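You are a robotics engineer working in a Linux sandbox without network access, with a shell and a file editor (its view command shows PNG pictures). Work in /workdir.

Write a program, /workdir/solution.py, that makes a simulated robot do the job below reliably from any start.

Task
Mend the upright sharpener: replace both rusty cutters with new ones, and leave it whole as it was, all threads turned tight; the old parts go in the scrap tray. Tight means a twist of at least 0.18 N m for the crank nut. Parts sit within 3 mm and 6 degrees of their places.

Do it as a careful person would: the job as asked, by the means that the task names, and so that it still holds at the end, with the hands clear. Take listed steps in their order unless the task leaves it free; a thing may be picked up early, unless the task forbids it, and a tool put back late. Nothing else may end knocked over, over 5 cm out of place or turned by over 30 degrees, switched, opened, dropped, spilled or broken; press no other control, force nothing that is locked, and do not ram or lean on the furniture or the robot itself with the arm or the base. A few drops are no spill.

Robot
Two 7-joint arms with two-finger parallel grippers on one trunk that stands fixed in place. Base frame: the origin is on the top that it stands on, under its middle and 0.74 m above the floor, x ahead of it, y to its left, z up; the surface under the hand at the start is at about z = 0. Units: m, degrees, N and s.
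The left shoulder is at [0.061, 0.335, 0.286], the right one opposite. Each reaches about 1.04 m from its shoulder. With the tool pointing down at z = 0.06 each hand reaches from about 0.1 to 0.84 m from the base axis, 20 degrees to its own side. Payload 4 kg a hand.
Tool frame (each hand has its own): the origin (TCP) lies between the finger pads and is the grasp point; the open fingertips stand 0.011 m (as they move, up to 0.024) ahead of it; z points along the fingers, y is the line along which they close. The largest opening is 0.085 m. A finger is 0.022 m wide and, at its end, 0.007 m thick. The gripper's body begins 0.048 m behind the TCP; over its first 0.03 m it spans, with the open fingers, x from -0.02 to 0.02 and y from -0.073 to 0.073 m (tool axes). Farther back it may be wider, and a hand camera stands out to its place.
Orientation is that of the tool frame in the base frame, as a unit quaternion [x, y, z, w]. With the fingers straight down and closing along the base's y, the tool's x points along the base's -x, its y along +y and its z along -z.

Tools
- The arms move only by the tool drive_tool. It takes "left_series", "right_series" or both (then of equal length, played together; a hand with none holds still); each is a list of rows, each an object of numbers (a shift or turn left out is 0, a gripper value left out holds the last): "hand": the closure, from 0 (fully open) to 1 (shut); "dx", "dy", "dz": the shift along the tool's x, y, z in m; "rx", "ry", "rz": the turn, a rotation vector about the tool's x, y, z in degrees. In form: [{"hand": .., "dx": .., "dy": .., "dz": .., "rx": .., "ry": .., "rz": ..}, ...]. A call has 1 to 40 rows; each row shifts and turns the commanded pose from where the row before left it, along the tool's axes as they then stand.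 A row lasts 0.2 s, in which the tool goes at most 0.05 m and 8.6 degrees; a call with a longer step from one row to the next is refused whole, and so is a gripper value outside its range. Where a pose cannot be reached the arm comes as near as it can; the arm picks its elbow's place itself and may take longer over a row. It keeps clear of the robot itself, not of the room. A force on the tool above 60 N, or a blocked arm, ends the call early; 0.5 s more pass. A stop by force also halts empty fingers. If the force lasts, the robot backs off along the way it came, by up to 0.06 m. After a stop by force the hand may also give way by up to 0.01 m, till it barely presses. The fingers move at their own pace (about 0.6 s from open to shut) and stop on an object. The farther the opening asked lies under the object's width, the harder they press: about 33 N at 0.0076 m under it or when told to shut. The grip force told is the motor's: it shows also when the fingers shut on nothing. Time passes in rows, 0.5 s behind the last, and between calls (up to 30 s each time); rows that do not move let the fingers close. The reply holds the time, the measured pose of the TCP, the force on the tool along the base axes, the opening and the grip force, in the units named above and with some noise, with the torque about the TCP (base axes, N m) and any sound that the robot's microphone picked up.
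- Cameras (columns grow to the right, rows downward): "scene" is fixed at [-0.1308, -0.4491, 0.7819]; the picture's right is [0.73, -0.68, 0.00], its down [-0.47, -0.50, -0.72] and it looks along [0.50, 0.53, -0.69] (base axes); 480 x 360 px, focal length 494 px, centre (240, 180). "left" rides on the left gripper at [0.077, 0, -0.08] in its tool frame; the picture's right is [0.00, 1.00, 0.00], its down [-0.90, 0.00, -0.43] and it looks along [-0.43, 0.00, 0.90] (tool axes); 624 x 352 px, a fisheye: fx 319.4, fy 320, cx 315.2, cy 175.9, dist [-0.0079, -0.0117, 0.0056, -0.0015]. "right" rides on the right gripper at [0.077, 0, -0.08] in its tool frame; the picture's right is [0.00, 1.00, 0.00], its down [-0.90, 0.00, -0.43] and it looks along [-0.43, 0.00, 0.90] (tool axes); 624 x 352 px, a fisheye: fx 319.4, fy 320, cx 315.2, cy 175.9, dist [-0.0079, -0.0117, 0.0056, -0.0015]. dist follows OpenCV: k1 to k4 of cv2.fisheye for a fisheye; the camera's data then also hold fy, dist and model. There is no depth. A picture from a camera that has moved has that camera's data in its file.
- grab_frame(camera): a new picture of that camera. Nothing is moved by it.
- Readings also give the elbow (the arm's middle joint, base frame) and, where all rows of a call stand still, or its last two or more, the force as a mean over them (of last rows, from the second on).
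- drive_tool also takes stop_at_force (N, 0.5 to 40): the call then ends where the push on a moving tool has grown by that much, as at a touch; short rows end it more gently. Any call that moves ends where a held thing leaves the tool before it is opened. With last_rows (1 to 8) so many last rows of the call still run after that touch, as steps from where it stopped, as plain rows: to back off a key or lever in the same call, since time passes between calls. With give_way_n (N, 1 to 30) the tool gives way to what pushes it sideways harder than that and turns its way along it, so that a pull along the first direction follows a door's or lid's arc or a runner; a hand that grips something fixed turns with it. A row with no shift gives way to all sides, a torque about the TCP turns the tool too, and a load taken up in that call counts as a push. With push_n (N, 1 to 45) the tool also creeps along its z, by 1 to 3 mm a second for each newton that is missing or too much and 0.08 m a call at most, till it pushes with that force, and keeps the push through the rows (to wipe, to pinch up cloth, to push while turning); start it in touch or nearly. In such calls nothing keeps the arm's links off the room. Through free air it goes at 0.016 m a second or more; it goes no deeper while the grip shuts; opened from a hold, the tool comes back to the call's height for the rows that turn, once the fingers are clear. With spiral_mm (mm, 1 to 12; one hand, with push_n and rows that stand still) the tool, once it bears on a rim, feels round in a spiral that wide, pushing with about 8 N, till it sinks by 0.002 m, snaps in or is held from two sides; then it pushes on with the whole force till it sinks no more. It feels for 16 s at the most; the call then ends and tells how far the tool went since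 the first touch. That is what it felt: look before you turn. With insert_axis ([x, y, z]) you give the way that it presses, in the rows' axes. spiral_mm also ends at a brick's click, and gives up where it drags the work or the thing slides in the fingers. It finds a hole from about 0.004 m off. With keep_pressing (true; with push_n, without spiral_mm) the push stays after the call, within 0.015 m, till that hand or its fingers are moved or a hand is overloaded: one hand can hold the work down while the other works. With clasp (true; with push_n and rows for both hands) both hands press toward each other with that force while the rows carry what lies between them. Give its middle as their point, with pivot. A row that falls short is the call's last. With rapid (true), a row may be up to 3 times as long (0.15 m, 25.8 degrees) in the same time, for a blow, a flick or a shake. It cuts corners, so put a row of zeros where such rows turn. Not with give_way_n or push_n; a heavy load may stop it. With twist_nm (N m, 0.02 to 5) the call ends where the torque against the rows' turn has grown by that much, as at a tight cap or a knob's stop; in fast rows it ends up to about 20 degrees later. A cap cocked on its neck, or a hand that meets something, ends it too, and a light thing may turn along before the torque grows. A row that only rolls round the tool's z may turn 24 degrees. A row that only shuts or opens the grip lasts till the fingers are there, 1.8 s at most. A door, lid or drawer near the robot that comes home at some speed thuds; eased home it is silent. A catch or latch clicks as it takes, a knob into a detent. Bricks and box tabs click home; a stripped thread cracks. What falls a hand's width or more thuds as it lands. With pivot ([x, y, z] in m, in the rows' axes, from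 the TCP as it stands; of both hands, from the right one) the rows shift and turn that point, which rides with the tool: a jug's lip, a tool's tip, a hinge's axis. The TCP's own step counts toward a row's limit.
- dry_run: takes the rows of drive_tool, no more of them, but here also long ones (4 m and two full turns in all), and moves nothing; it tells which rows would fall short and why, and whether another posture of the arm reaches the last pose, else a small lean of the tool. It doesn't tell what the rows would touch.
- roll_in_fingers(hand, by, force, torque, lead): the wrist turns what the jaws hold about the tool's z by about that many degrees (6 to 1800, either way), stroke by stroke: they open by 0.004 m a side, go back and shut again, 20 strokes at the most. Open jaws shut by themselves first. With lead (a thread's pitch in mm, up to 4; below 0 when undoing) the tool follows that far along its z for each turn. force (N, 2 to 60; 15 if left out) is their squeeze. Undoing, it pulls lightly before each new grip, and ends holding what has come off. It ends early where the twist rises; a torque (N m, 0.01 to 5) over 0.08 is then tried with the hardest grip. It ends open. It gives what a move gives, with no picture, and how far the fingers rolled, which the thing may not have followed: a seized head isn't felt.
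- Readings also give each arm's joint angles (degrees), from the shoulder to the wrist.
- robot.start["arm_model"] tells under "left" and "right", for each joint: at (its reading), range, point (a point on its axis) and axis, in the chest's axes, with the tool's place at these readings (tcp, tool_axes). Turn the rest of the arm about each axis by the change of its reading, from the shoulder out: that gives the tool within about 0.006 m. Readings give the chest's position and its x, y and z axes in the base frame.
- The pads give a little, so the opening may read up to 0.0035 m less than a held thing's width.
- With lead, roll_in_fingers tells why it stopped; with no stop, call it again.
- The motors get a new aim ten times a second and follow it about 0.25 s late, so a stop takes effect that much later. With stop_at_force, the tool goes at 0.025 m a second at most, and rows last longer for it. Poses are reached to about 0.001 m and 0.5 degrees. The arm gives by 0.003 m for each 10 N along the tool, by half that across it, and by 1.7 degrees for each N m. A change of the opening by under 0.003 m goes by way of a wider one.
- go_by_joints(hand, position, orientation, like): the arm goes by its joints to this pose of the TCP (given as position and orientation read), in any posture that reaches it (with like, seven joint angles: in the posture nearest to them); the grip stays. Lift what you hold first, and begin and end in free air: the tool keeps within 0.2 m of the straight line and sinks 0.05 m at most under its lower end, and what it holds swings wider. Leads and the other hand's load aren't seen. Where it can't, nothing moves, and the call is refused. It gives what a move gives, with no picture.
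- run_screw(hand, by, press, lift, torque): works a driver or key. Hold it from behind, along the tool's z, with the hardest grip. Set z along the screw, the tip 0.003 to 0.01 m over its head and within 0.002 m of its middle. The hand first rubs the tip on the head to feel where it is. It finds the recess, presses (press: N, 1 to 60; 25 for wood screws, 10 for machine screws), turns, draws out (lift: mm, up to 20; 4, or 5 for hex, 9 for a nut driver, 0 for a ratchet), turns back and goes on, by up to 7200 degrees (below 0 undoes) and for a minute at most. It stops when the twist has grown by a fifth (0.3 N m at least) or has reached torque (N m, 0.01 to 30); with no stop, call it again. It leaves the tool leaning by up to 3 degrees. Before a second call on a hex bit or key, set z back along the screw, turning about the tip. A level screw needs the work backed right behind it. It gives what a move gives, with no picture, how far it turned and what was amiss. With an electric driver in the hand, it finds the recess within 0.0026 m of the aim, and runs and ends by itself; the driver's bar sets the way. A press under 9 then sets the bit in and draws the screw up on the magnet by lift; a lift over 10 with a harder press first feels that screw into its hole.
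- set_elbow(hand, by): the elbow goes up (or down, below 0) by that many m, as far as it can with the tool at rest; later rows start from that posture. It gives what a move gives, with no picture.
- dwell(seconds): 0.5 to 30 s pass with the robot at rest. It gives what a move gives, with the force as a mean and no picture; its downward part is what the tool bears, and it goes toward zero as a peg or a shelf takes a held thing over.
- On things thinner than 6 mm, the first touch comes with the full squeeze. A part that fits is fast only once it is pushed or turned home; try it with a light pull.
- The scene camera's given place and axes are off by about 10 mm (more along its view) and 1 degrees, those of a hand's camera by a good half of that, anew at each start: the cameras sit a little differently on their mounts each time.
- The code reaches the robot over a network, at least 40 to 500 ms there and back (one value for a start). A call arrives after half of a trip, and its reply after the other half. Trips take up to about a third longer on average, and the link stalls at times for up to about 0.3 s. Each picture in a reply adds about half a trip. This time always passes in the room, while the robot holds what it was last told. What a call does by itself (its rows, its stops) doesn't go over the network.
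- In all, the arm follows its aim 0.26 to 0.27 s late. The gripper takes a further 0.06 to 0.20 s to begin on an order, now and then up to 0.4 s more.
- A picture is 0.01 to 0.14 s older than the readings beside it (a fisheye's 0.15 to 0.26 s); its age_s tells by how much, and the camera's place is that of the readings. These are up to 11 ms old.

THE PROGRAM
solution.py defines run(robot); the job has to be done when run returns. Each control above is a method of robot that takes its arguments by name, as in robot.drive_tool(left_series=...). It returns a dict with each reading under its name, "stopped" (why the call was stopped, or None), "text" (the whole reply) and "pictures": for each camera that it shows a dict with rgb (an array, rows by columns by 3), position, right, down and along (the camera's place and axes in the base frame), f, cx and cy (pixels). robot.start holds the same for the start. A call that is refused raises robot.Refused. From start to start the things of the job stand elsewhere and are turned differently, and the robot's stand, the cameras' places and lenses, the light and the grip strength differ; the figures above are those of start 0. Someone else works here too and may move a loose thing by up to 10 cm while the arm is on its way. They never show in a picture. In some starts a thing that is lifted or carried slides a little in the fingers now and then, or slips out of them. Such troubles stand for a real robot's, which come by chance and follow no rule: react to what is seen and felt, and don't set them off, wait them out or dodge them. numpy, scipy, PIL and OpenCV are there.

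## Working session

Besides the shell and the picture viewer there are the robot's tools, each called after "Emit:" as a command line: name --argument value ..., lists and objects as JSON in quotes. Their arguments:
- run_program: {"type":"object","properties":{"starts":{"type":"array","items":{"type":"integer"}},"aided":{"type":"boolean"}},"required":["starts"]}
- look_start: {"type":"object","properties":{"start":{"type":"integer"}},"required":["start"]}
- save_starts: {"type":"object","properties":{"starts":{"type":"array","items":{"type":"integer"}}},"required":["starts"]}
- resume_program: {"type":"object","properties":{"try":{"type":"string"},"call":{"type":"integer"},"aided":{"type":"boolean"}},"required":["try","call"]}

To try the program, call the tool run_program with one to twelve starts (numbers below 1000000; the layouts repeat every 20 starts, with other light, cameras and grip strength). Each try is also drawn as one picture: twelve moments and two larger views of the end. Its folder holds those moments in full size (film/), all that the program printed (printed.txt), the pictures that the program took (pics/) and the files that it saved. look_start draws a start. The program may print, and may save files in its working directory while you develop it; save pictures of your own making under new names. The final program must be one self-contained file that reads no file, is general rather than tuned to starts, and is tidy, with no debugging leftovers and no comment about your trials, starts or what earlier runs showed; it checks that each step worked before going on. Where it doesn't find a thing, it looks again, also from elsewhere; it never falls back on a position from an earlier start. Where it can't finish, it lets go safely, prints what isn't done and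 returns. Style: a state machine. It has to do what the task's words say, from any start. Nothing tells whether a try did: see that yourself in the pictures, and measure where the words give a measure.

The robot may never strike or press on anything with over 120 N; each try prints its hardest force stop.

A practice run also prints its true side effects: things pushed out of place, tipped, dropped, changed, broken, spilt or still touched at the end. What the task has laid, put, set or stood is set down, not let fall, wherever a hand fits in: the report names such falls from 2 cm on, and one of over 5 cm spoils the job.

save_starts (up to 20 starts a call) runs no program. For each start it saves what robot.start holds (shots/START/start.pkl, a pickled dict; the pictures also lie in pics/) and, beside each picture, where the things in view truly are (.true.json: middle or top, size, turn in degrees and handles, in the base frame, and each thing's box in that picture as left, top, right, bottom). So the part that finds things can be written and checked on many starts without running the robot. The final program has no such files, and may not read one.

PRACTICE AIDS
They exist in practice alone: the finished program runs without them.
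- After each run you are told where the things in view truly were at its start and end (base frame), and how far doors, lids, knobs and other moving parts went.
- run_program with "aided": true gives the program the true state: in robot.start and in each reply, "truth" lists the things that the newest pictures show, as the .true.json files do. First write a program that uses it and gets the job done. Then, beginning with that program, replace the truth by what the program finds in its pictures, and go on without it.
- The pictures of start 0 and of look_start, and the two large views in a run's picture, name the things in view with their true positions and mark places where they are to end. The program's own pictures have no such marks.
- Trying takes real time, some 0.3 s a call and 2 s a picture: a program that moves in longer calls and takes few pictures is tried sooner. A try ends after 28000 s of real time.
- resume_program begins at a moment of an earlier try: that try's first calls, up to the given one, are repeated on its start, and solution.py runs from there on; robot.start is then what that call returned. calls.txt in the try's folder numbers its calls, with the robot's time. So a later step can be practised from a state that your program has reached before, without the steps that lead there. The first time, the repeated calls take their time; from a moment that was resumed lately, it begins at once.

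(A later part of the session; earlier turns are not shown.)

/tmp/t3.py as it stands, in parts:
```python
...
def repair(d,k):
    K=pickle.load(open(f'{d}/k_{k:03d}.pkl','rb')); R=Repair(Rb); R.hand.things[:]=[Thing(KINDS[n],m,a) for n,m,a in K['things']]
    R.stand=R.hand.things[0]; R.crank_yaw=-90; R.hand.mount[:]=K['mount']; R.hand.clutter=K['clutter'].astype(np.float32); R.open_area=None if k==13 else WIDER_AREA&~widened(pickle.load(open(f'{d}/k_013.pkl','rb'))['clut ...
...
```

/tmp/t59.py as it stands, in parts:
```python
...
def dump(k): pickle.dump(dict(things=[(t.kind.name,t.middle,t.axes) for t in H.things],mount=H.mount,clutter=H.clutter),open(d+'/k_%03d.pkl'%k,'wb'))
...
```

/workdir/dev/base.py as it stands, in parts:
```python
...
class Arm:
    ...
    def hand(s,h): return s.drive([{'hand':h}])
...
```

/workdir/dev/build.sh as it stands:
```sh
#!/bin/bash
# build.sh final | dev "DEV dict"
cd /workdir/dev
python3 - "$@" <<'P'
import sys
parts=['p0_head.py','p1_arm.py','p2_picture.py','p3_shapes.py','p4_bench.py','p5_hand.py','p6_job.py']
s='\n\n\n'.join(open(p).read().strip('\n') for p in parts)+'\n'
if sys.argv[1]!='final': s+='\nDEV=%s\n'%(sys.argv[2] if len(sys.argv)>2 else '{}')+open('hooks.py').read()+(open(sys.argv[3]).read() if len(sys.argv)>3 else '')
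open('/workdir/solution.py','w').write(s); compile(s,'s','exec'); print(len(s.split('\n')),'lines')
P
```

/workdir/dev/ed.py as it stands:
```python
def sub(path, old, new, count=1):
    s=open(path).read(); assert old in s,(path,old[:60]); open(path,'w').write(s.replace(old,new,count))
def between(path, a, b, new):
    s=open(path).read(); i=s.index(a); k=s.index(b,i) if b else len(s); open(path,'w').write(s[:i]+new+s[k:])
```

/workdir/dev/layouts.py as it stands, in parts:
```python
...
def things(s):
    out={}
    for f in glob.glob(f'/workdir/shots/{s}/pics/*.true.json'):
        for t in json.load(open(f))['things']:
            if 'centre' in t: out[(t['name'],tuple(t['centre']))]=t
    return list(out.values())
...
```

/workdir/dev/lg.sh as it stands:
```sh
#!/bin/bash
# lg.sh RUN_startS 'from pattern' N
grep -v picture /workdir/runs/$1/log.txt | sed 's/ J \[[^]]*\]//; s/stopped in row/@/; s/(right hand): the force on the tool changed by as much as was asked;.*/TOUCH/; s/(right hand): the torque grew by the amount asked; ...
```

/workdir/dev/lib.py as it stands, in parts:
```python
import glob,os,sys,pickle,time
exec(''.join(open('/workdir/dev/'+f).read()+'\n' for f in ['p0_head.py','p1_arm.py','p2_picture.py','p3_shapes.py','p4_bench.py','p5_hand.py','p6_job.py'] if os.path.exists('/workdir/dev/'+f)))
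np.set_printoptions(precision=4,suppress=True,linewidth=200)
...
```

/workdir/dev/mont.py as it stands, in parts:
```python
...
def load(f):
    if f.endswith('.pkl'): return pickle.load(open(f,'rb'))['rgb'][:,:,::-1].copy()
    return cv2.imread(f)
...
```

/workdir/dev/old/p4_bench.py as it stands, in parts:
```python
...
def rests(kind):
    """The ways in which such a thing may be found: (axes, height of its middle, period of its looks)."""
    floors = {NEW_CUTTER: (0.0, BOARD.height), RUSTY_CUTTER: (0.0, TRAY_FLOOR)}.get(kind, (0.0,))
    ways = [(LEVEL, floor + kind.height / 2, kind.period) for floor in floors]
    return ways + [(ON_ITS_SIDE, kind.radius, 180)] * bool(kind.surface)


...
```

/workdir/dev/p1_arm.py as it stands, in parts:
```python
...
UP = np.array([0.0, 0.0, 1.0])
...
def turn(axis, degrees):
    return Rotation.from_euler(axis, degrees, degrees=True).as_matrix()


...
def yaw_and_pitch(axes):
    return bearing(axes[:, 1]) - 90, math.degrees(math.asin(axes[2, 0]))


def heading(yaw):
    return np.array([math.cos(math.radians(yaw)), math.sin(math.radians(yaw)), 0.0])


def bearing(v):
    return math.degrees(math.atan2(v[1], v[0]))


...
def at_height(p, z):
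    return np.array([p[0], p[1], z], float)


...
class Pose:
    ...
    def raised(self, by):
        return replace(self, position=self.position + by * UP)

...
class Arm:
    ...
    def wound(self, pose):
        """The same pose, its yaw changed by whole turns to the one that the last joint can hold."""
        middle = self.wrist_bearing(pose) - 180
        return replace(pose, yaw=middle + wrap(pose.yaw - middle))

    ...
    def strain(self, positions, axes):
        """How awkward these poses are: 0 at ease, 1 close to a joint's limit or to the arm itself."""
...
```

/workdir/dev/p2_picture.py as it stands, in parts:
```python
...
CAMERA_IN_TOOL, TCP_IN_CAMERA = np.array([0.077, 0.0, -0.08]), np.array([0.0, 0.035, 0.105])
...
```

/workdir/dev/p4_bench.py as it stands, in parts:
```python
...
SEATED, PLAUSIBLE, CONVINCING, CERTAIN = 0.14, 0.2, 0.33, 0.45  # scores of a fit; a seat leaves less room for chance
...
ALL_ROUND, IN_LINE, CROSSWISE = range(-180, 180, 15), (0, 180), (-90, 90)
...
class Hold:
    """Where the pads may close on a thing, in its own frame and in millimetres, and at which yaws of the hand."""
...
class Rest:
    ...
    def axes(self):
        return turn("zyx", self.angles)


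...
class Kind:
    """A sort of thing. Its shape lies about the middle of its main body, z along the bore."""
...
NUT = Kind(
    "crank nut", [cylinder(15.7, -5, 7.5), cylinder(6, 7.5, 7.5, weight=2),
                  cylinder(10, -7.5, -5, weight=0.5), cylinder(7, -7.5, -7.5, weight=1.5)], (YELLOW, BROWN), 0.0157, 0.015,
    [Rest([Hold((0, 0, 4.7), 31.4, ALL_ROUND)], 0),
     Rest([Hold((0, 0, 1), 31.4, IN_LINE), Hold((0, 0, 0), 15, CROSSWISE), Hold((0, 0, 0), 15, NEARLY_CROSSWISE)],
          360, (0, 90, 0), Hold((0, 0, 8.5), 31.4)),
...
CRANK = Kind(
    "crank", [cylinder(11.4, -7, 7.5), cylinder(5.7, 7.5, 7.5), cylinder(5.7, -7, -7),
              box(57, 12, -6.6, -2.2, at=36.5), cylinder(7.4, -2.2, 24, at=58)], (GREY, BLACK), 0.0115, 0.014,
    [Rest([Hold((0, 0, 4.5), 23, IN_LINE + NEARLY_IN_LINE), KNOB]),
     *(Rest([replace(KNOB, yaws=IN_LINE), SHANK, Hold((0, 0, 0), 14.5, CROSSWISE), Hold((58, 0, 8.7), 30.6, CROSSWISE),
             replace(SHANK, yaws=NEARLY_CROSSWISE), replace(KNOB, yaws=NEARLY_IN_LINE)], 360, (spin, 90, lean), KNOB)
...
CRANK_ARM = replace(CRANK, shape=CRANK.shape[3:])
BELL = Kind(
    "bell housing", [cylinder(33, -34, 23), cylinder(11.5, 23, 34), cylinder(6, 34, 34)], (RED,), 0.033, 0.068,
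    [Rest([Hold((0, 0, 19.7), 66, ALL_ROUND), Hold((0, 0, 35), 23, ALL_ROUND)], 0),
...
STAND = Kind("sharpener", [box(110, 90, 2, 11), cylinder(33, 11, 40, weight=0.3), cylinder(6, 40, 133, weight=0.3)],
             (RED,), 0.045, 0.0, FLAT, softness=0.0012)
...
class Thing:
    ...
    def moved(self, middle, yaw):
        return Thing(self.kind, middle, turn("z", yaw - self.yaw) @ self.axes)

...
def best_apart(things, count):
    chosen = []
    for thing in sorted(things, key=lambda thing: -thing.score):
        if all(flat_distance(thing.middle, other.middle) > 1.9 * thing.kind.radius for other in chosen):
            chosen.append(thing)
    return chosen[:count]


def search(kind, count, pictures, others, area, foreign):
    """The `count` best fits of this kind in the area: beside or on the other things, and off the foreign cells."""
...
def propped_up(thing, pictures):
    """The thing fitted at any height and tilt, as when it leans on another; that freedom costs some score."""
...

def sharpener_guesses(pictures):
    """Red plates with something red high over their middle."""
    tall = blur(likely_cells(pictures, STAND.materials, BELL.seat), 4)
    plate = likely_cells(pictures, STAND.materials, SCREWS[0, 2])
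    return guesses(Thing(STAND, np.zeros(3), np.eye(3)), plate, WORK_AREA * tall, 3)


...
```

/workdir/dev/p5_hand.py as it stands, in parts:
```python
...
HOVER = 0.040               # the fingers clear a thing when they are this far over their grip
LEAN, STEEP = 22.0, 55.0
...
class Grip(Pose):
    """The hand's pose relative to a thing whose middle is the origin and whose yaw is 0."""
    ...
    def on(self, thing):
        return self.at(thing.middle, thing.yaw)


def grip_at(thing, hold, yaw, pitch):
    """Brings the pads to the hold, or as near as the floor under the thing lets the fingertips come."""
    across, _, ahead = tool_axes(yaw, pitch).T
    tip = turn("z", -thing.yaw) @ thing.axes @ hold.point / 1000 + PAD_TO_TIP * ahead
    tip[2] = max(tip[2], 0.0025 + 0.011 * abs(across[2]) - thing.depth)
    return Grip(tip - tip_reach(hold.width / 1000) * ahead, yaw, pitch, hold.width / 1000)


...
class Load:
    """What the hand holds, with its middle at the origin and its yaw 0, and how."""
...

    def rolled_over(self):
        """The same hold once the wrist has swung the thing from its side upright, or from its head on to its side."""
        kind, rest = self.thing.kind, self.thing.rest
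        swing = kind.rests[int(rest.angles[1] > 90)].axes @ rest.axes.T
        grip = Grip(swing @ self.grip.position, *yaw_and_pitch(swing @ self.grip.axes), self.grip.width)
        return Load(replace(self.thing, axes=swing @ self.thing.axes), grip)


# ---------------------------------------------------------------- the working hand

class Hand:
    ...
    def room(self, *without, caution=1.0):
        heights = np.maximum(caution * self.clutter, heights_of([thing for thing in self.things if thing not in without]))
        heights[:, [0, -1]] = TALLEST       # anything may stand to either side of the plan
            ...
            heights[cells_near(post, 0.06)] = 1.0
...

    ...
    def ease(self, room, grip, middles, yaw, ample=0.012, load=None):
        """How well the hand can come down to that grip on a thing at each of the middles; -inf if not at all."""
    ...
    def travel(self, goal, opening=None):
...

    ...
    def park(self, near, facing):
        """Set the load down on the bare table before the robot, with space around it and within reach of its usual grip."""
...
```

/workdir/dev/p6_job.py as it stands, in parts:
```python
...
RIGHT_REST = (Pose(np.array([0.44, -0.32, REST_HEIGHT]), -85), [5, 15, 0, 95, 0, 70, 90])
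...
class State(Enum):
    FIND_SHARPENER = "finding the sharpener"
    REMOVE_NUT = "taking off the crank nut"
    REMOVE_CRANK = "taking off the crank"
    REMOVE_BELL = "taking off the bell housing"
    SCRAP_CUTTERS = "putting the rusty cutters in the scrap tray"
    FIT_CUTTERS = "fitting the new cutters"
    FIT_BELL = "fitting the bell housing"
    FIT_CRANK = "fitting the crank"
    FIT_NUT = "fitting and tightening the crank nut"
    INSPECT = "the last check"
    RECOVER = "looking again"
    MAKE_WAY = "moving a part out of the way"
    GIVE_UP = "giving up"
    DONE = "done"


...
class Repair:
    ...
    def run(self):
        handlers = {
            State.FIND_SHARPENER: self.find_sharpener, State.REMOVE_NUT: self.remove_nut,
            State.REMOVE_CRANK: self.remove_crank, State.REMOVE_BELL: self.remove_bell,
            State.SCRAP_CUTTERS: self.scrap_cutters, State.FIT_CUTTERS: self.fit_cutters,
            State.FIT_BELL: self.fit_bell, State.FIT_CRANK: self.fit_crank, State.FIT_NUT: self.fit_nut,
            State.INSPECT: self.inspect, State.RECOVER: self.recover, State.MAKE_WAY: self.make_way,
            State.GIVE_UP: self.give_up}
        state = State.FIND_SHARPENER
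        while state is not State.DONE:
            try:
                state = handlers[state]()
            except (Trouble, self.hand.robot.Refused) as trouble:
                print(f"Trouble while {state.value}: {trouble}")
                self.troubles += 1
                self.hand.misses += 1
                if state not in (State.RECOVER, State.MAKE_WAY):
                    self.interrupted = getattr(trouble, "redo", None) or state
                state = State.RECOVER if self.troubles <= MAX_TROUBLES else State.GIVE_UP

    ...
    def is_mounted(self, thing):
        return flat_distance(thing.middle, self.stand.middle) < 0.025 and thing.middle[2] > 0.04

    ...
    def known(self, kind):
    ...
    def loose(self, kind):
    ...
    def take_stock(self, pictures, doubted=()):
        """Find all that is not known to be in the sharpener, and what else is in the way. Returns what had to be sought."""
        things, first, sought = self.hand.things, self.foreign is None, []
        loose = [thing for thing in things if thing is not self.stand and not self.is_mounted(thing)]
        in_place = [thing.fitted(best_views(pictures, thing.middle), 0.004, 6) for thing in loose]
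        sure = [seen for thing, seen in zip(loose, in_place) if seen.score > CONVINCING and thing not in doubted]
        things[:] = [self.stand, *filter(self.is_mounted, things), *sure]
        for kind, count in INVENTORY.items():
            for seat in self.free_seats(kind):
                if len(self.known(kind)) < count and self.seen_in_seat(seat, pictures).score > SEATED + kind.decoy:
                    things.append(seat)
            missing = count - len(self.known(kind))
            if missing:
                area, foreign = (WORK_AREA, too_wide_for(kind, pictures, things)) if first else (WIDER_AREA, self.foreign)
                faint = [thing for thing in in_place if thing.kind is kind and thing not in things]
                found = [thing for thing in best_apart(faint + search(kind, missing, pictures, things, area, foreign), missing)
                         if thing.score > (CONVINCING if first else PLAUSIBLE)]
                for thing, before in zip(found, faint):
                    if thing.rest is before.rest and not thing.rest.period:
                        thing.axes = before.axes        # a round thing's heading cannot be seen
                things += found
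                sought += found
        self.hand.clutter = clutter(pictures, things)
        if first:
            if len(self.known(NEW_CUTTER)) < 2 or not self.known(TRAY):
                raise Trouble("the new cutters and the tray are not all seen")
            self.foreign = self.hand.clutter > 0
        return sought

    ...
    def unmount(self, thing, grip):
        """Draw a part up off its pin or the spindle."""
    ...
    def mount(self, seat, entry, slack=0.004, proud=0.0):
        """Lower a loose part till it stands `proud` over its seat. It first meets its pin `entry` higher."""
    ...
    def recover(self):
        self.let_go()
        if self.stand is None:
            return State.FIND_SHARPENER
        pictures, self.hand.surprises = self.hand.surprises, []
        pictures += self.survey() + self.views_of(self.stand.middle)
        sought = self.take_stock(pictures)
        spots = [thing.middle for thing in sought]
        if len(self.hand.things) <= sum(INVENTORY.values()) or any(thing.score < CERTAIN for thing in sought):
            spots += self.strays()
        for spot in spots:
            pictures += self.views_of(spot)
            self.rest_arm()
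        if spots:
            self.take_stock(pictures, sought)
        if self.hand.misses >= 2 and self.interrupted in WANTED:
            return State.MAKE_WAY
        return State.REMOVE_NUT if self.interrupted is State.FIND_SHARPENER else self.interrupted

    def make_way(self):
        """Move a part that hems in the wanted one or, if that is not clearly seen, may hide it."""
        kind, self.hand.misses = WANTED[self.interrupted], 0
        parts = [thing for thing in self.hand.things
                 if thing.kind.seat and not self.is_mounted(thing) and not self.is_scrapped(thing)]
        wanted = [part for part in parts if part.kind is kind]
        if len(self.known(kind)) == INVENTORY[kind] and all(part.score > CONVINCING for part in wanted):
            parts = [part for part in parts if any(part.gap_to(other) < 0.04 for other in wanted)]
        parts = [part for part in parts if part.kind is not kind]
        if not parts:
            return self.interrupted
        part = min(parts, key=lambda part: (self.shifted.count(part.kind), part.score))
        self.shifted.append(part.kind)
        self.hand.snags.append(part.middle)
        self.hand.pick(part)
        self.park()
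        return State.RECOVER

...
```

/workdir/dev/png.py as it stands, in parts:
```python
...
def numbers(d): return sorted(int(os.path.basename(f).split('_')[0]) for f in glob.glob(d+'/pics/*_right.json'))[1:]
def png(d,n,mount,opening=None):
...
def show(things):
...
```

View /tmp/m.png

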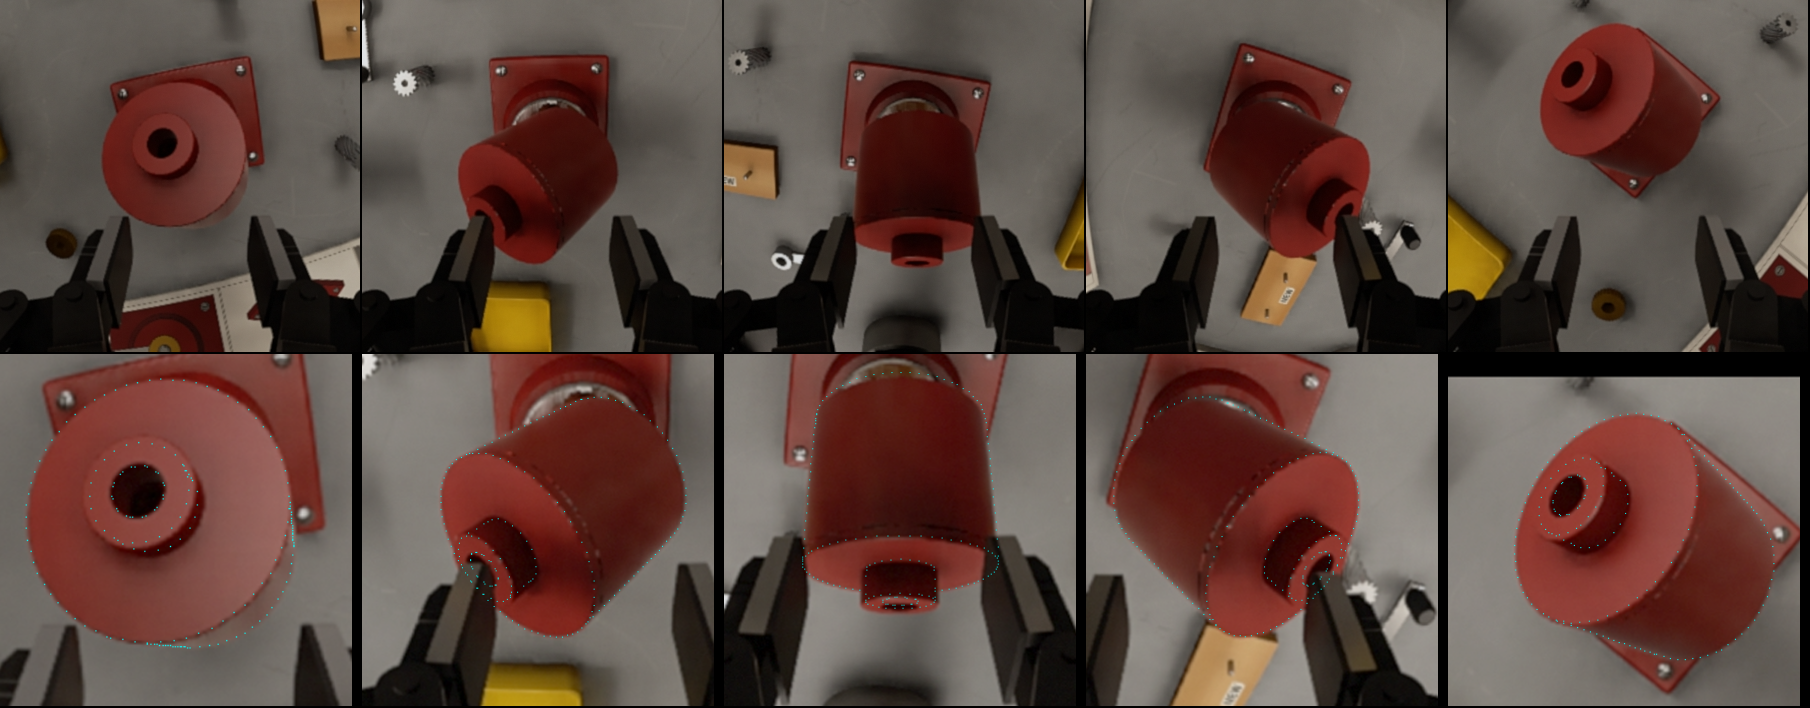

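```bash
cd /workdir/dev; python3 - <<'P'
exec(open('ed.py').read())
between('p5_hand.py','    def rolled_over','# ---------------------------------------------------------------- the working hand','''    def swung(self, swing):
        """The same hold once the wrist has turned the thing by that rotation."""
        grip = Grip(swing @ self.grip.position, *yaw_and_pitch(swing @ self.grip.axes), self.grip.width)
        return Load(replace(self.thing, axes=swing @ self.thing.axes).moved(np.zeros(3), 0), grip)

    def rolled_over(self):
        """Swung from its side upright, or from its head on to its side."""
        kind, rest = self.thing.kind, self.thing.rest
        return self.swung(kind.rests[int(rest.angles[1] > 90)].axes @ rest.axes.T)


''')
sub('p5_hand.py','.moved(np.zeros(3), 0), grip)\n\n    def rolled_over',', grip)\n\n    def rolled_over')
sub('p4_bench.py','''def sharpener_guesses''','''def bells_on_spindle(stand, pictures):
    """The clear fits of a bell housing that has caught on the spindle short of its seat."""
    starts = [Thing(BELL, stand.middle + height * UP + tilt / 2500 * heading(yaw), turn("z", yaw) @ turn("y", tilt))
              for height, tilt, step in ((0.1, 25, 45), (0.08, 0, 180)) for yaw in range(0, 360, step)]
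    return [bell for bell in (propped_up(start, pictures) for start in starts) if bell.score > 1.25 * PLAUSIBLE]


def sharpener_guesses''')
sub('p6_job.py','''    MAKE_WAY = "moving''','''    UNHOOK_BELL = "lifting the bell housing off the spindle's tip"
    MAKE_WAY = "moving''')
sub('p6_job.py','''State.RECOVER: self.recover, State.MAKE_WAY: self.make_way,
            State.GIVE_UP: self.give_up}''','''State.RECOVER: self.recover, State.UNHOOK_BELL: self.unhook_bell,
            State.MAKE_WAY: self.make_way, State.GIVE_UP: self.give_up}''')
sub('p6_job.py','if state not in (State.RECOVER, State.MAKE_WAY):','if state not in (State.RECOVER, State.UNHOOK_BELL, State.MAKE_WAY):')
sub('p6_job.py','< 0.025 and thing.middle[2] > 0.04','< 0.025 and 0.04 < thing.middle[2] < thing.kind.seat + 0.005')
sub('p6_job.py','''                found = [thing for thing in best_apart(faint + search(kind, missing, pictures, things, area, foreign), missing)
                         if thing.score > (CONVINCING if first else PLAUSIBLE)]
                for thing, before in zip(found, faint):
                    if thing.rest is before.rest and not thing.rest.period:
''','''                caught = bells_on_spindle(self.stand, pictures) if kind is BELL else []
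                fits = best_apart(faint + caught + search(kind, missing, pictures, things, area, foreign), missing)
                found = [thing for thing in fits if thing.score > (CONVINCING if first else PLAUSIBLE)]
                for thing, before in zip(found, faint):
                    if thing.axes[:, 2] @ before.axes[:, 2] > 0.995 and not thing.rest.period:
''')
sub('p6_job.py','''        if self.hand.misses >= 2 and''','''        if any(bell.middle[2] > BELL.seat and not self.is_mounted(bell) for bell in self.known(BELL)):
            return State.UNHOOK_BELL
        if self.hand.misses >= 2 and''')
sub('p6_job.py','''    def make_way(self):''','''    def unhook_bell(self):
        """Take the bell housing across the way that it leans, and stand it upright on the table."""
        bell = self.loose(BELL)
        toward, tilt = bearing(bell.axes[:, 2]), math.degrees(math.acos(min(bell.axes[2, 2], 1.0)))
        bell.axes, room = turn("z", toward) @ turn("y", tilt), self.hand.room(bell)

        def merit(grip):
            return self.hand.ease(room, grip, bell.middle, bell.yaw)[0] - 5 * grip.on(bell).axes[:, 2] @ bell.axes[:, 2]

        grip = max((grip_at(bell, BELL_WAIST, yaw, pitch) for yaw in IN_LINE for pitch in (0, -LEAN, LEAN)), key=merit)
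        self.hand.travel(grip.on(bell).raised(2 * HOVER), grip.opening)
        self.unmount(bell, grip)
        self.hand.load = self.hand.load.swung(turn("z", toward - self.stand.yaw) @ turn("y", -tilt))
        self.hand.load.thing.axes = np.eye(3)
        self.park()
        return self.interrupted

    def make_way(self):''')
sub('p4_bench.py','''BELL = Kind(
''','''BELL_WAIST = Hold((0, 0, 10), 66)
BELL = Kind(
''')
P
cat > /tmp/t60.py <<'P'
exec(open('png.py').read())
d='../runs/039_start325'; R=repair(d,13); H=R.hand; R.foreign=H.clutter>0
H.things[:]=[t for t in H.things if t.kind not in (BELL,CRANK,NUT)]+[Thing(NUT,np.array([.372,-.121,.0075]),turn('z',-89)),Thing(CRANK,np.array([.1215,.144,.007]),turn('z',-91))]
pickle.dump(dict(things=[(t.kind.name,t.middle,t.axes) for t in H.things],mount=H.mount,clutter=H.clutter),open(d+'/k_900.pkl','wb'))
N=numbers(d); P=[png(d,n,H.mount,0 if i<8 else .046) for i,n in enumerate(N[15:28])]
s=R.take_stock(P); show(s); print('again'); show(R.take_stock(P,s)); A=R.arm; A.aim=A.wound(RIGHT_REST[0]); S=dict(op=.04)
type(A).position=property(lambda s:s.aim.position); type(A).opening=property(lambda s:S['op']); type(A).force=property(lambda s:np.zeros(3))
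def so(o): S['op']=o; return o
A.set_opening=so; H.squeeze=lambda g,n:so(g.width); H.check_load=lambda:None; H.look=lambda:None; H.refit=lambda *a:0
def move(*W,opening=None,**k):
    A.aim=W[-1]; S['op']=opening or S['op']; print('move',[(w.position,round(w.yaw),round(w.pitch),round(float(A.strain(w.position,w.axes)),1)) for w in W],k)
A.move=move
def touch(p,*a): A.aim=A.wound(p); print('touch',p,H.load.grip); return 0
H.touch=touch; R.unhook_bell(); show(H.things)
P
cat > /tmp/t61.py <<'P'
exec(open('png.py').read())
for s in (310,311,312,316,317,318,319,320,321):
    d='../runs/038_start%d'%s; m=pickle.load(open(d+'/mount.pkl','rb')); N=numbers(d); P=[png(d,n,m,.046) for n in N[16:21]]
    mid=np.mean([p.position+p.axes@TCP_IN_CAMERA for p in P[:4]],axis=0); G=globals(); G['PLAUSIBLE']=0
    print(s,mid,'bare: %.2f'%max([b.score for b in bells_on_spindle(Thing(STAND,at_height(mid,0),np.eye(3)),P)],default=0),flush=True)
P
python3 /tmp/t61.py > /tmp/o0 2>&1 & python3 /tmp/t60.py; wait; cat /tmp/o0
```

```text
   bell housing  [0.2706 0.0257 0.1059] y-176 r0 0.43
again
   bell housing  [0.2706 0.0257 0.1059] y-176 r0 0.51
move [(array([0.2619, 0.0245, 0.2006]), 8, -22, 0.0), (array([0.2619, 0.0245, 0.2006]), 8, -22, 0.0)] {}
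move [(array([0.2619, 0.0245, 0.165 ]), 8, -22, 0.0), (array([0.2619, 0.0245, 0.165 ]), 8, -22, 0.0)] {}
move [(array([0.2619, 0.0245, 0.1206]), 8, -22, 0.0)] {'stop_at_force': 4.0}
move [(array([0.2619, 0.0245, 0.1977]), 8, -22, 0.0)] {'stop_at_force': 15.0}
move [(array([0.2619, 0.0245, 0.2107]), 8, -22, 0.0)] {}
move [(array([ 0.4433, -0.2298,  0.2   ]), -112, 15, 0.0), (array([ 0.4433, -0.2298,  0.2   ]), -112, 15, 0.0)] {}
touch Pose(position=array([ 0.4433, -0.2298,  0.051 ]), yaw=-112.01856658176945, pitch=15.232626214654136) Grip(position=array([-0.0003,  0.0019,  0.017 ]), yaw=-262.01856658176945, pitch=15.232626214654136, width=0.066)
move [(array([ 0.4433, -0.2298,  0.091 ]), -112, 15, 0.0)] {'stop_at_force': 6.0}
   sharpener     [0.2799 0.0296 0.    ] y-90 r0 1.00
   rusty cutter  [0.2799 0.0121 0.061 ] y-90 r0 1.00
   rusty cutter  [0.2799 0.0471 0.061 ] y-90 r0 1.00
   scrap tray    [ 0.2208 -0.2163  0.014 ] y90 r0 0.73
   cutter board  [0.22   0.2002 0.006 ] y90 r0 0.54
   new cutter    [0.1779 0.0767 0.021 ] y0 r0 0.41
   new cutter    [0.3238 0.1632 0.021 ] y0 r0 0.53
   crank nut     [ 0.3732 -0.1221  0.0075] y-89 r0 0.58
   crank         [0.1207 0.144  0.007 ] y-91 r0 0.48
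   bell housing  [ 0.444 -0.228  0.034] y150 r0 1.00
310 [0.329  0.0793 0.1685] bare: 0.05
311 [ 0.2808 -0.0697  0.1853] bare: 0.04
312 [0.3291 0.031  0.1785] bare: 0.04
316 [ 0.2786 -0.1199  0.176 ] bare: 0.05
317 [ 0.3298 -0.1706  0.1754] bare: 0.06
318 [ 0.2786 -0.1194  0.1855] bare: 0.05
319 [0.3297 0.0308 0.1856] bare: 0.04
320 [ 0.3298 -0.0188  0.1734] bare: 0.03
321 [ 0.3295 -0.02    0.1696] bare: 0.04
```

```bash
cd /workdir/dev; (cat x5.py; echo "Repair.scrap_cutters=lambda self: State.DONE") > x7.py; ./build.sh dev "dict(save=1,dir='/workdir/runs/039_start325',k=900,state='REMOVE_BELL')" x7.py
```

```text
1935 lines
```

Emit:
resume_program --try "039_start325" --call 123

```text
start 325: the program ran to its end; ended at 533 s after 101 calls; force stops 0; side effects: none; picture: runs/040_start325/film.png
truly, at the start (base frame, m): new cutter middle [0.178, 0.077, 0.021], turned 135.0 degrees; new cutter middle [0.323, 0.163, 0.021], turned -49.0 degrees; bell housing middle [0.28, 0.03, 0.068], turned -90.0 degrees; crank middle [0.28, 0.003, 0.118], turned -90.0 degrees; crank nut middle [0.28, 0.03, 0.123], turned -90.0 degrees; scrap tray top [0.22, -0.215, 0.004], turned -90.0 degrees; leaflet middle [0.544, 0.087, 0.133], turned -83.0 degrees; scrap tray middle [0.22, -0.215, 0.015], turned -90.0 degrees; cutter board middle [0.22, 0.2, 0.012], turned -90.0 degrees; eraser plug middle [0.339, 0.373, 0.019], turned -90.0 degrees; eraser plug middle [0.297, 0.373, 0.019], turned -90.0 degrees; eraser plug middle [0.255, 0.373, 0.019], turned -90.0 degrees; eraser plug middle [0.213, 0.373, 0.019], turned -90.0 degrees; ferrule middle [0.339, 0.417, 0.017], turned -90.0 degrees; ferrule middle [0.297, 0.417, 0.017], turned -90.0 degrees
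truly, at the end (base frame, m): new cutter middle [0.178, 0.077, 0.021], turned 135.0 degrees; new cutter middle [0.323, 0.163, 0.021], turned -49.0 degrees; bell housing middle [0.446, -0.226, 0.034], turned 135.0 degrees; crank middle [0.121, 0.117, 0.016], turned -91.0 degrees; crank nut middle [0.372, -0.121, 0.008], turned 77.0 degrees; rusty cutter middle [0.28, 0.048, 0.061], turned -91.0 degrees; rusty cutter middle [0.28, 0.013, 0.061], turned -90.0 degrees; scrap tray top [0.22, -0.215, 0.004], turned -90.0 degrees; leaflet middle [0.544, 0.087, 0.133], turned -83.0 degrees; scrap tray middle [0.22, -0.215, 0.015], turned -90.0 degrees; cutter board middle [0.22, 0.2, 0.012], turned -90.0 degrees; leaflet middle [0.539, 0.62, 0.133], turned -90.0 degrees; ferrule middle [0.339, 0.417, 0.017], turned -90.0 degrees; jumbo pencil middle [0.339, 0.84, 0.077], turned -40.0 degrees; ferrule middle [0.297, 0.417, 0.017], turned -90.0 degrees; jumbo pencil middle [0.297, 0.84, 0.077], turned -90.0 degrees
Trouble while finding the sharpener: resumed
clock 533 real 293 calls 101 troubles 1
```

```bash
cd /workdir/dev; ./build.sh final; tail -5 ../solution.py; awk 'length>130' ../solution.py | wc -l; grep -n 'DEV\|pickle\|open(' ../solution.py; cp ../solution.py old/final_5.py; mkdir -p old/src_final_5; cp p[0-6]_*.py old/src_final_5/; ./lg.sh 040_start325 unhook_bell 45 200; diff old/final_4.py old/final_5.py | grep -c '^[<>]'; ls ../runs | tail -3
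```

```text
1861 lines
        return State.DONE


def run(robot):
    Repair(robot).run()
0
> unhook_bell
  #73 [477]  13r  [0.261, 0.0232, 0.2024] y8.1 p-22.3 F [-0.6, 0.7, 0.0] Tz -0.02 w 0.0826  
> unmount bell housing [0.2705 0.0257 0.1059] y-172
  #74 [479]  2r  [0.2613, 0.0239, 0.1666] y8.7 p-22.0 F [-1.0, 1.1, -0.6] Tz 0.01 w 0.0826  
> grasp bell housing [0.2705 0.0257 0.1059] y-172
  #75 [482]  2r {'saf': 4.0} [0.2614, 0.0242, 0.1211] y8.2 p-22.0 F [0.1, 0.2, 0.5] Tz 0.0 w 0.0826  
  #76 [483]  1r  [0.2612, 0.0245, 0.1211] y8.1 p-22.0 F [0.1, 0.0, 0.5] Tz 0.03 w 0.0662  
> hold bell housing [0.2705 0.0257 0.1059] y-172
  load Grip(position=array([ 0.0094, -0.    ,  0.0152]), yaw=180, pitch=-22.0, width=0.066)
  #77 [487]  2r {'saf': 15.0} [0.2602, 0.024, 0.1978] y8.1 p-22.0 F [-0.4, 0.3, -1.4] Tz 0.01 w 0.0662  
> park
> set_down bell housing [ 0.444 -0.228  0.034] y150
  #78 [490]  1r  [0.26, 0.0255, 0.2105] y8.2 p-22.0 F [0.2, 0.0, -2.4] Tz -0.02 w 0.0662  
  #79 [494]  17r  [0.4444, -0.2292, 0.2018] y-111.6 p15.2 F [0.4, 0.4, -0.9] Tz -0.02 w 0.0662  
> touch
  #80 [501]  4r {'saf': 5.0} [0.4445, -0.2274, 0.0577] y-111.5 p15.2 F [-0.9, -0.4, -1.1] Tz 0.01 w 0.0662  
  #81 [503]  12r {'saf': 3.0} [0.4448, -0.2284, 0.0513] y-111.6 p14.9 F [0.4, -0.5, -0.3] Tz 0.04 w 0.0662 @ 6 TOUCH
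< touch -0.0005
> release bell housing [ 0.444 -0.228  0.034] y150
  #82 [504]  1r  [0.4443, -0.2279, 0.0512] y-111.5 p14.9 F [0.5, -0.5, 0.1] Tz -0.01 w 0.0824  
  #83 [506]  1r {'saf': 6.0} [0.444, -0.2276, 0.0916] y-111.6 p14.8 F [0.2, -0.2, -0.2] Tz 0.01 w 0.0824  
  #84 [507]  1r  [0.4438, -0.2276, 0.0913] y-111.6 p14.8 F [-0.6, -0.6, 0.5] Tz 0.0 w 0.0824  
  fit bell housing 0.66 [ 0.446  -0.2271  0.034 ] y150.0 shift [2.  0.9]
> remove_bell
> views_of
  #86 [509]  2r  [0.444, -0.2276, 0.1647] y-111.5 p14.9 F [0.6, 0.6, 0.1] Tz -0.04 w 0.0824  
  #87 [512]  14r  [0.2815, 0.0301, 0.177] y-11.6 p0.1 F [0.0, 0.5, 0.1] Tz 0.02 w 0.0451  
  #88 [513]  1r  [0.2817, 0.0299, 0.1772] y-11.7 p0.1 F [-0.6, 0.1, 0.3] Tz 0.01 w 0.0451  
  #90 [516]  11r  [0.2816, 0.0288, 0.1766] y-91.3 p0.2 F [-0.9, -0.4, -0.3] Tz 0.03 w 0.0451  
  #91 [517]  1r  [0.2816, 0.0287, 0.1766] y-91.3 p0.2 F [-0.8, 0.4, -0.6] Tz -0.01 w 0.0451  
  #93 [520]  11r  [0.2819, 0.0288, 0.1767] y-171.6 p0.1 F [0.9, -0.7, 0.2] Tz -0.03 w 0.0451  
  #94 [521]  1r  [0.2819, 0.0288, 0.1767] y-171.6 p0.1 F [0.8, -0.1, -0.3] Tz -0.02 w 0.0451  
  #96 [525]  11r  [0.2808, 0.0289, 0.1767] y-251.4 p-0.3 F [-0.1, 0.3, 0.3] Tz 0.03 w 0.0451  
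  #97 [525]  1r  [0.2809, 0.0289, 0.1767] y-251.4 p-0.3 F [0.1, 0.5, -0.2] Tz -0.01 w 0.0451  
  #99 [532]  27r  [0.3155, -0.0121, 0.175] y-50.3 p15.1 F [0.7, -0.8, -0.2] Tz 0.02 w 0.0451  
  #100 [533]  1r  [0.3157, -0.0123, 0.175] y-50.3 p15.1 F [-0.1, -0.2, -0.1] Tz 0.01 w 0.0451  
> confirm
  seat rusty cutter 0.43 [0.2804 0.0124 0.061 ] y-90.0
  seat rusty cutter 0.50 [0.2802 0.0472 0.061 ] y-90.0
54
039_start332
039_start333
040_start325
```

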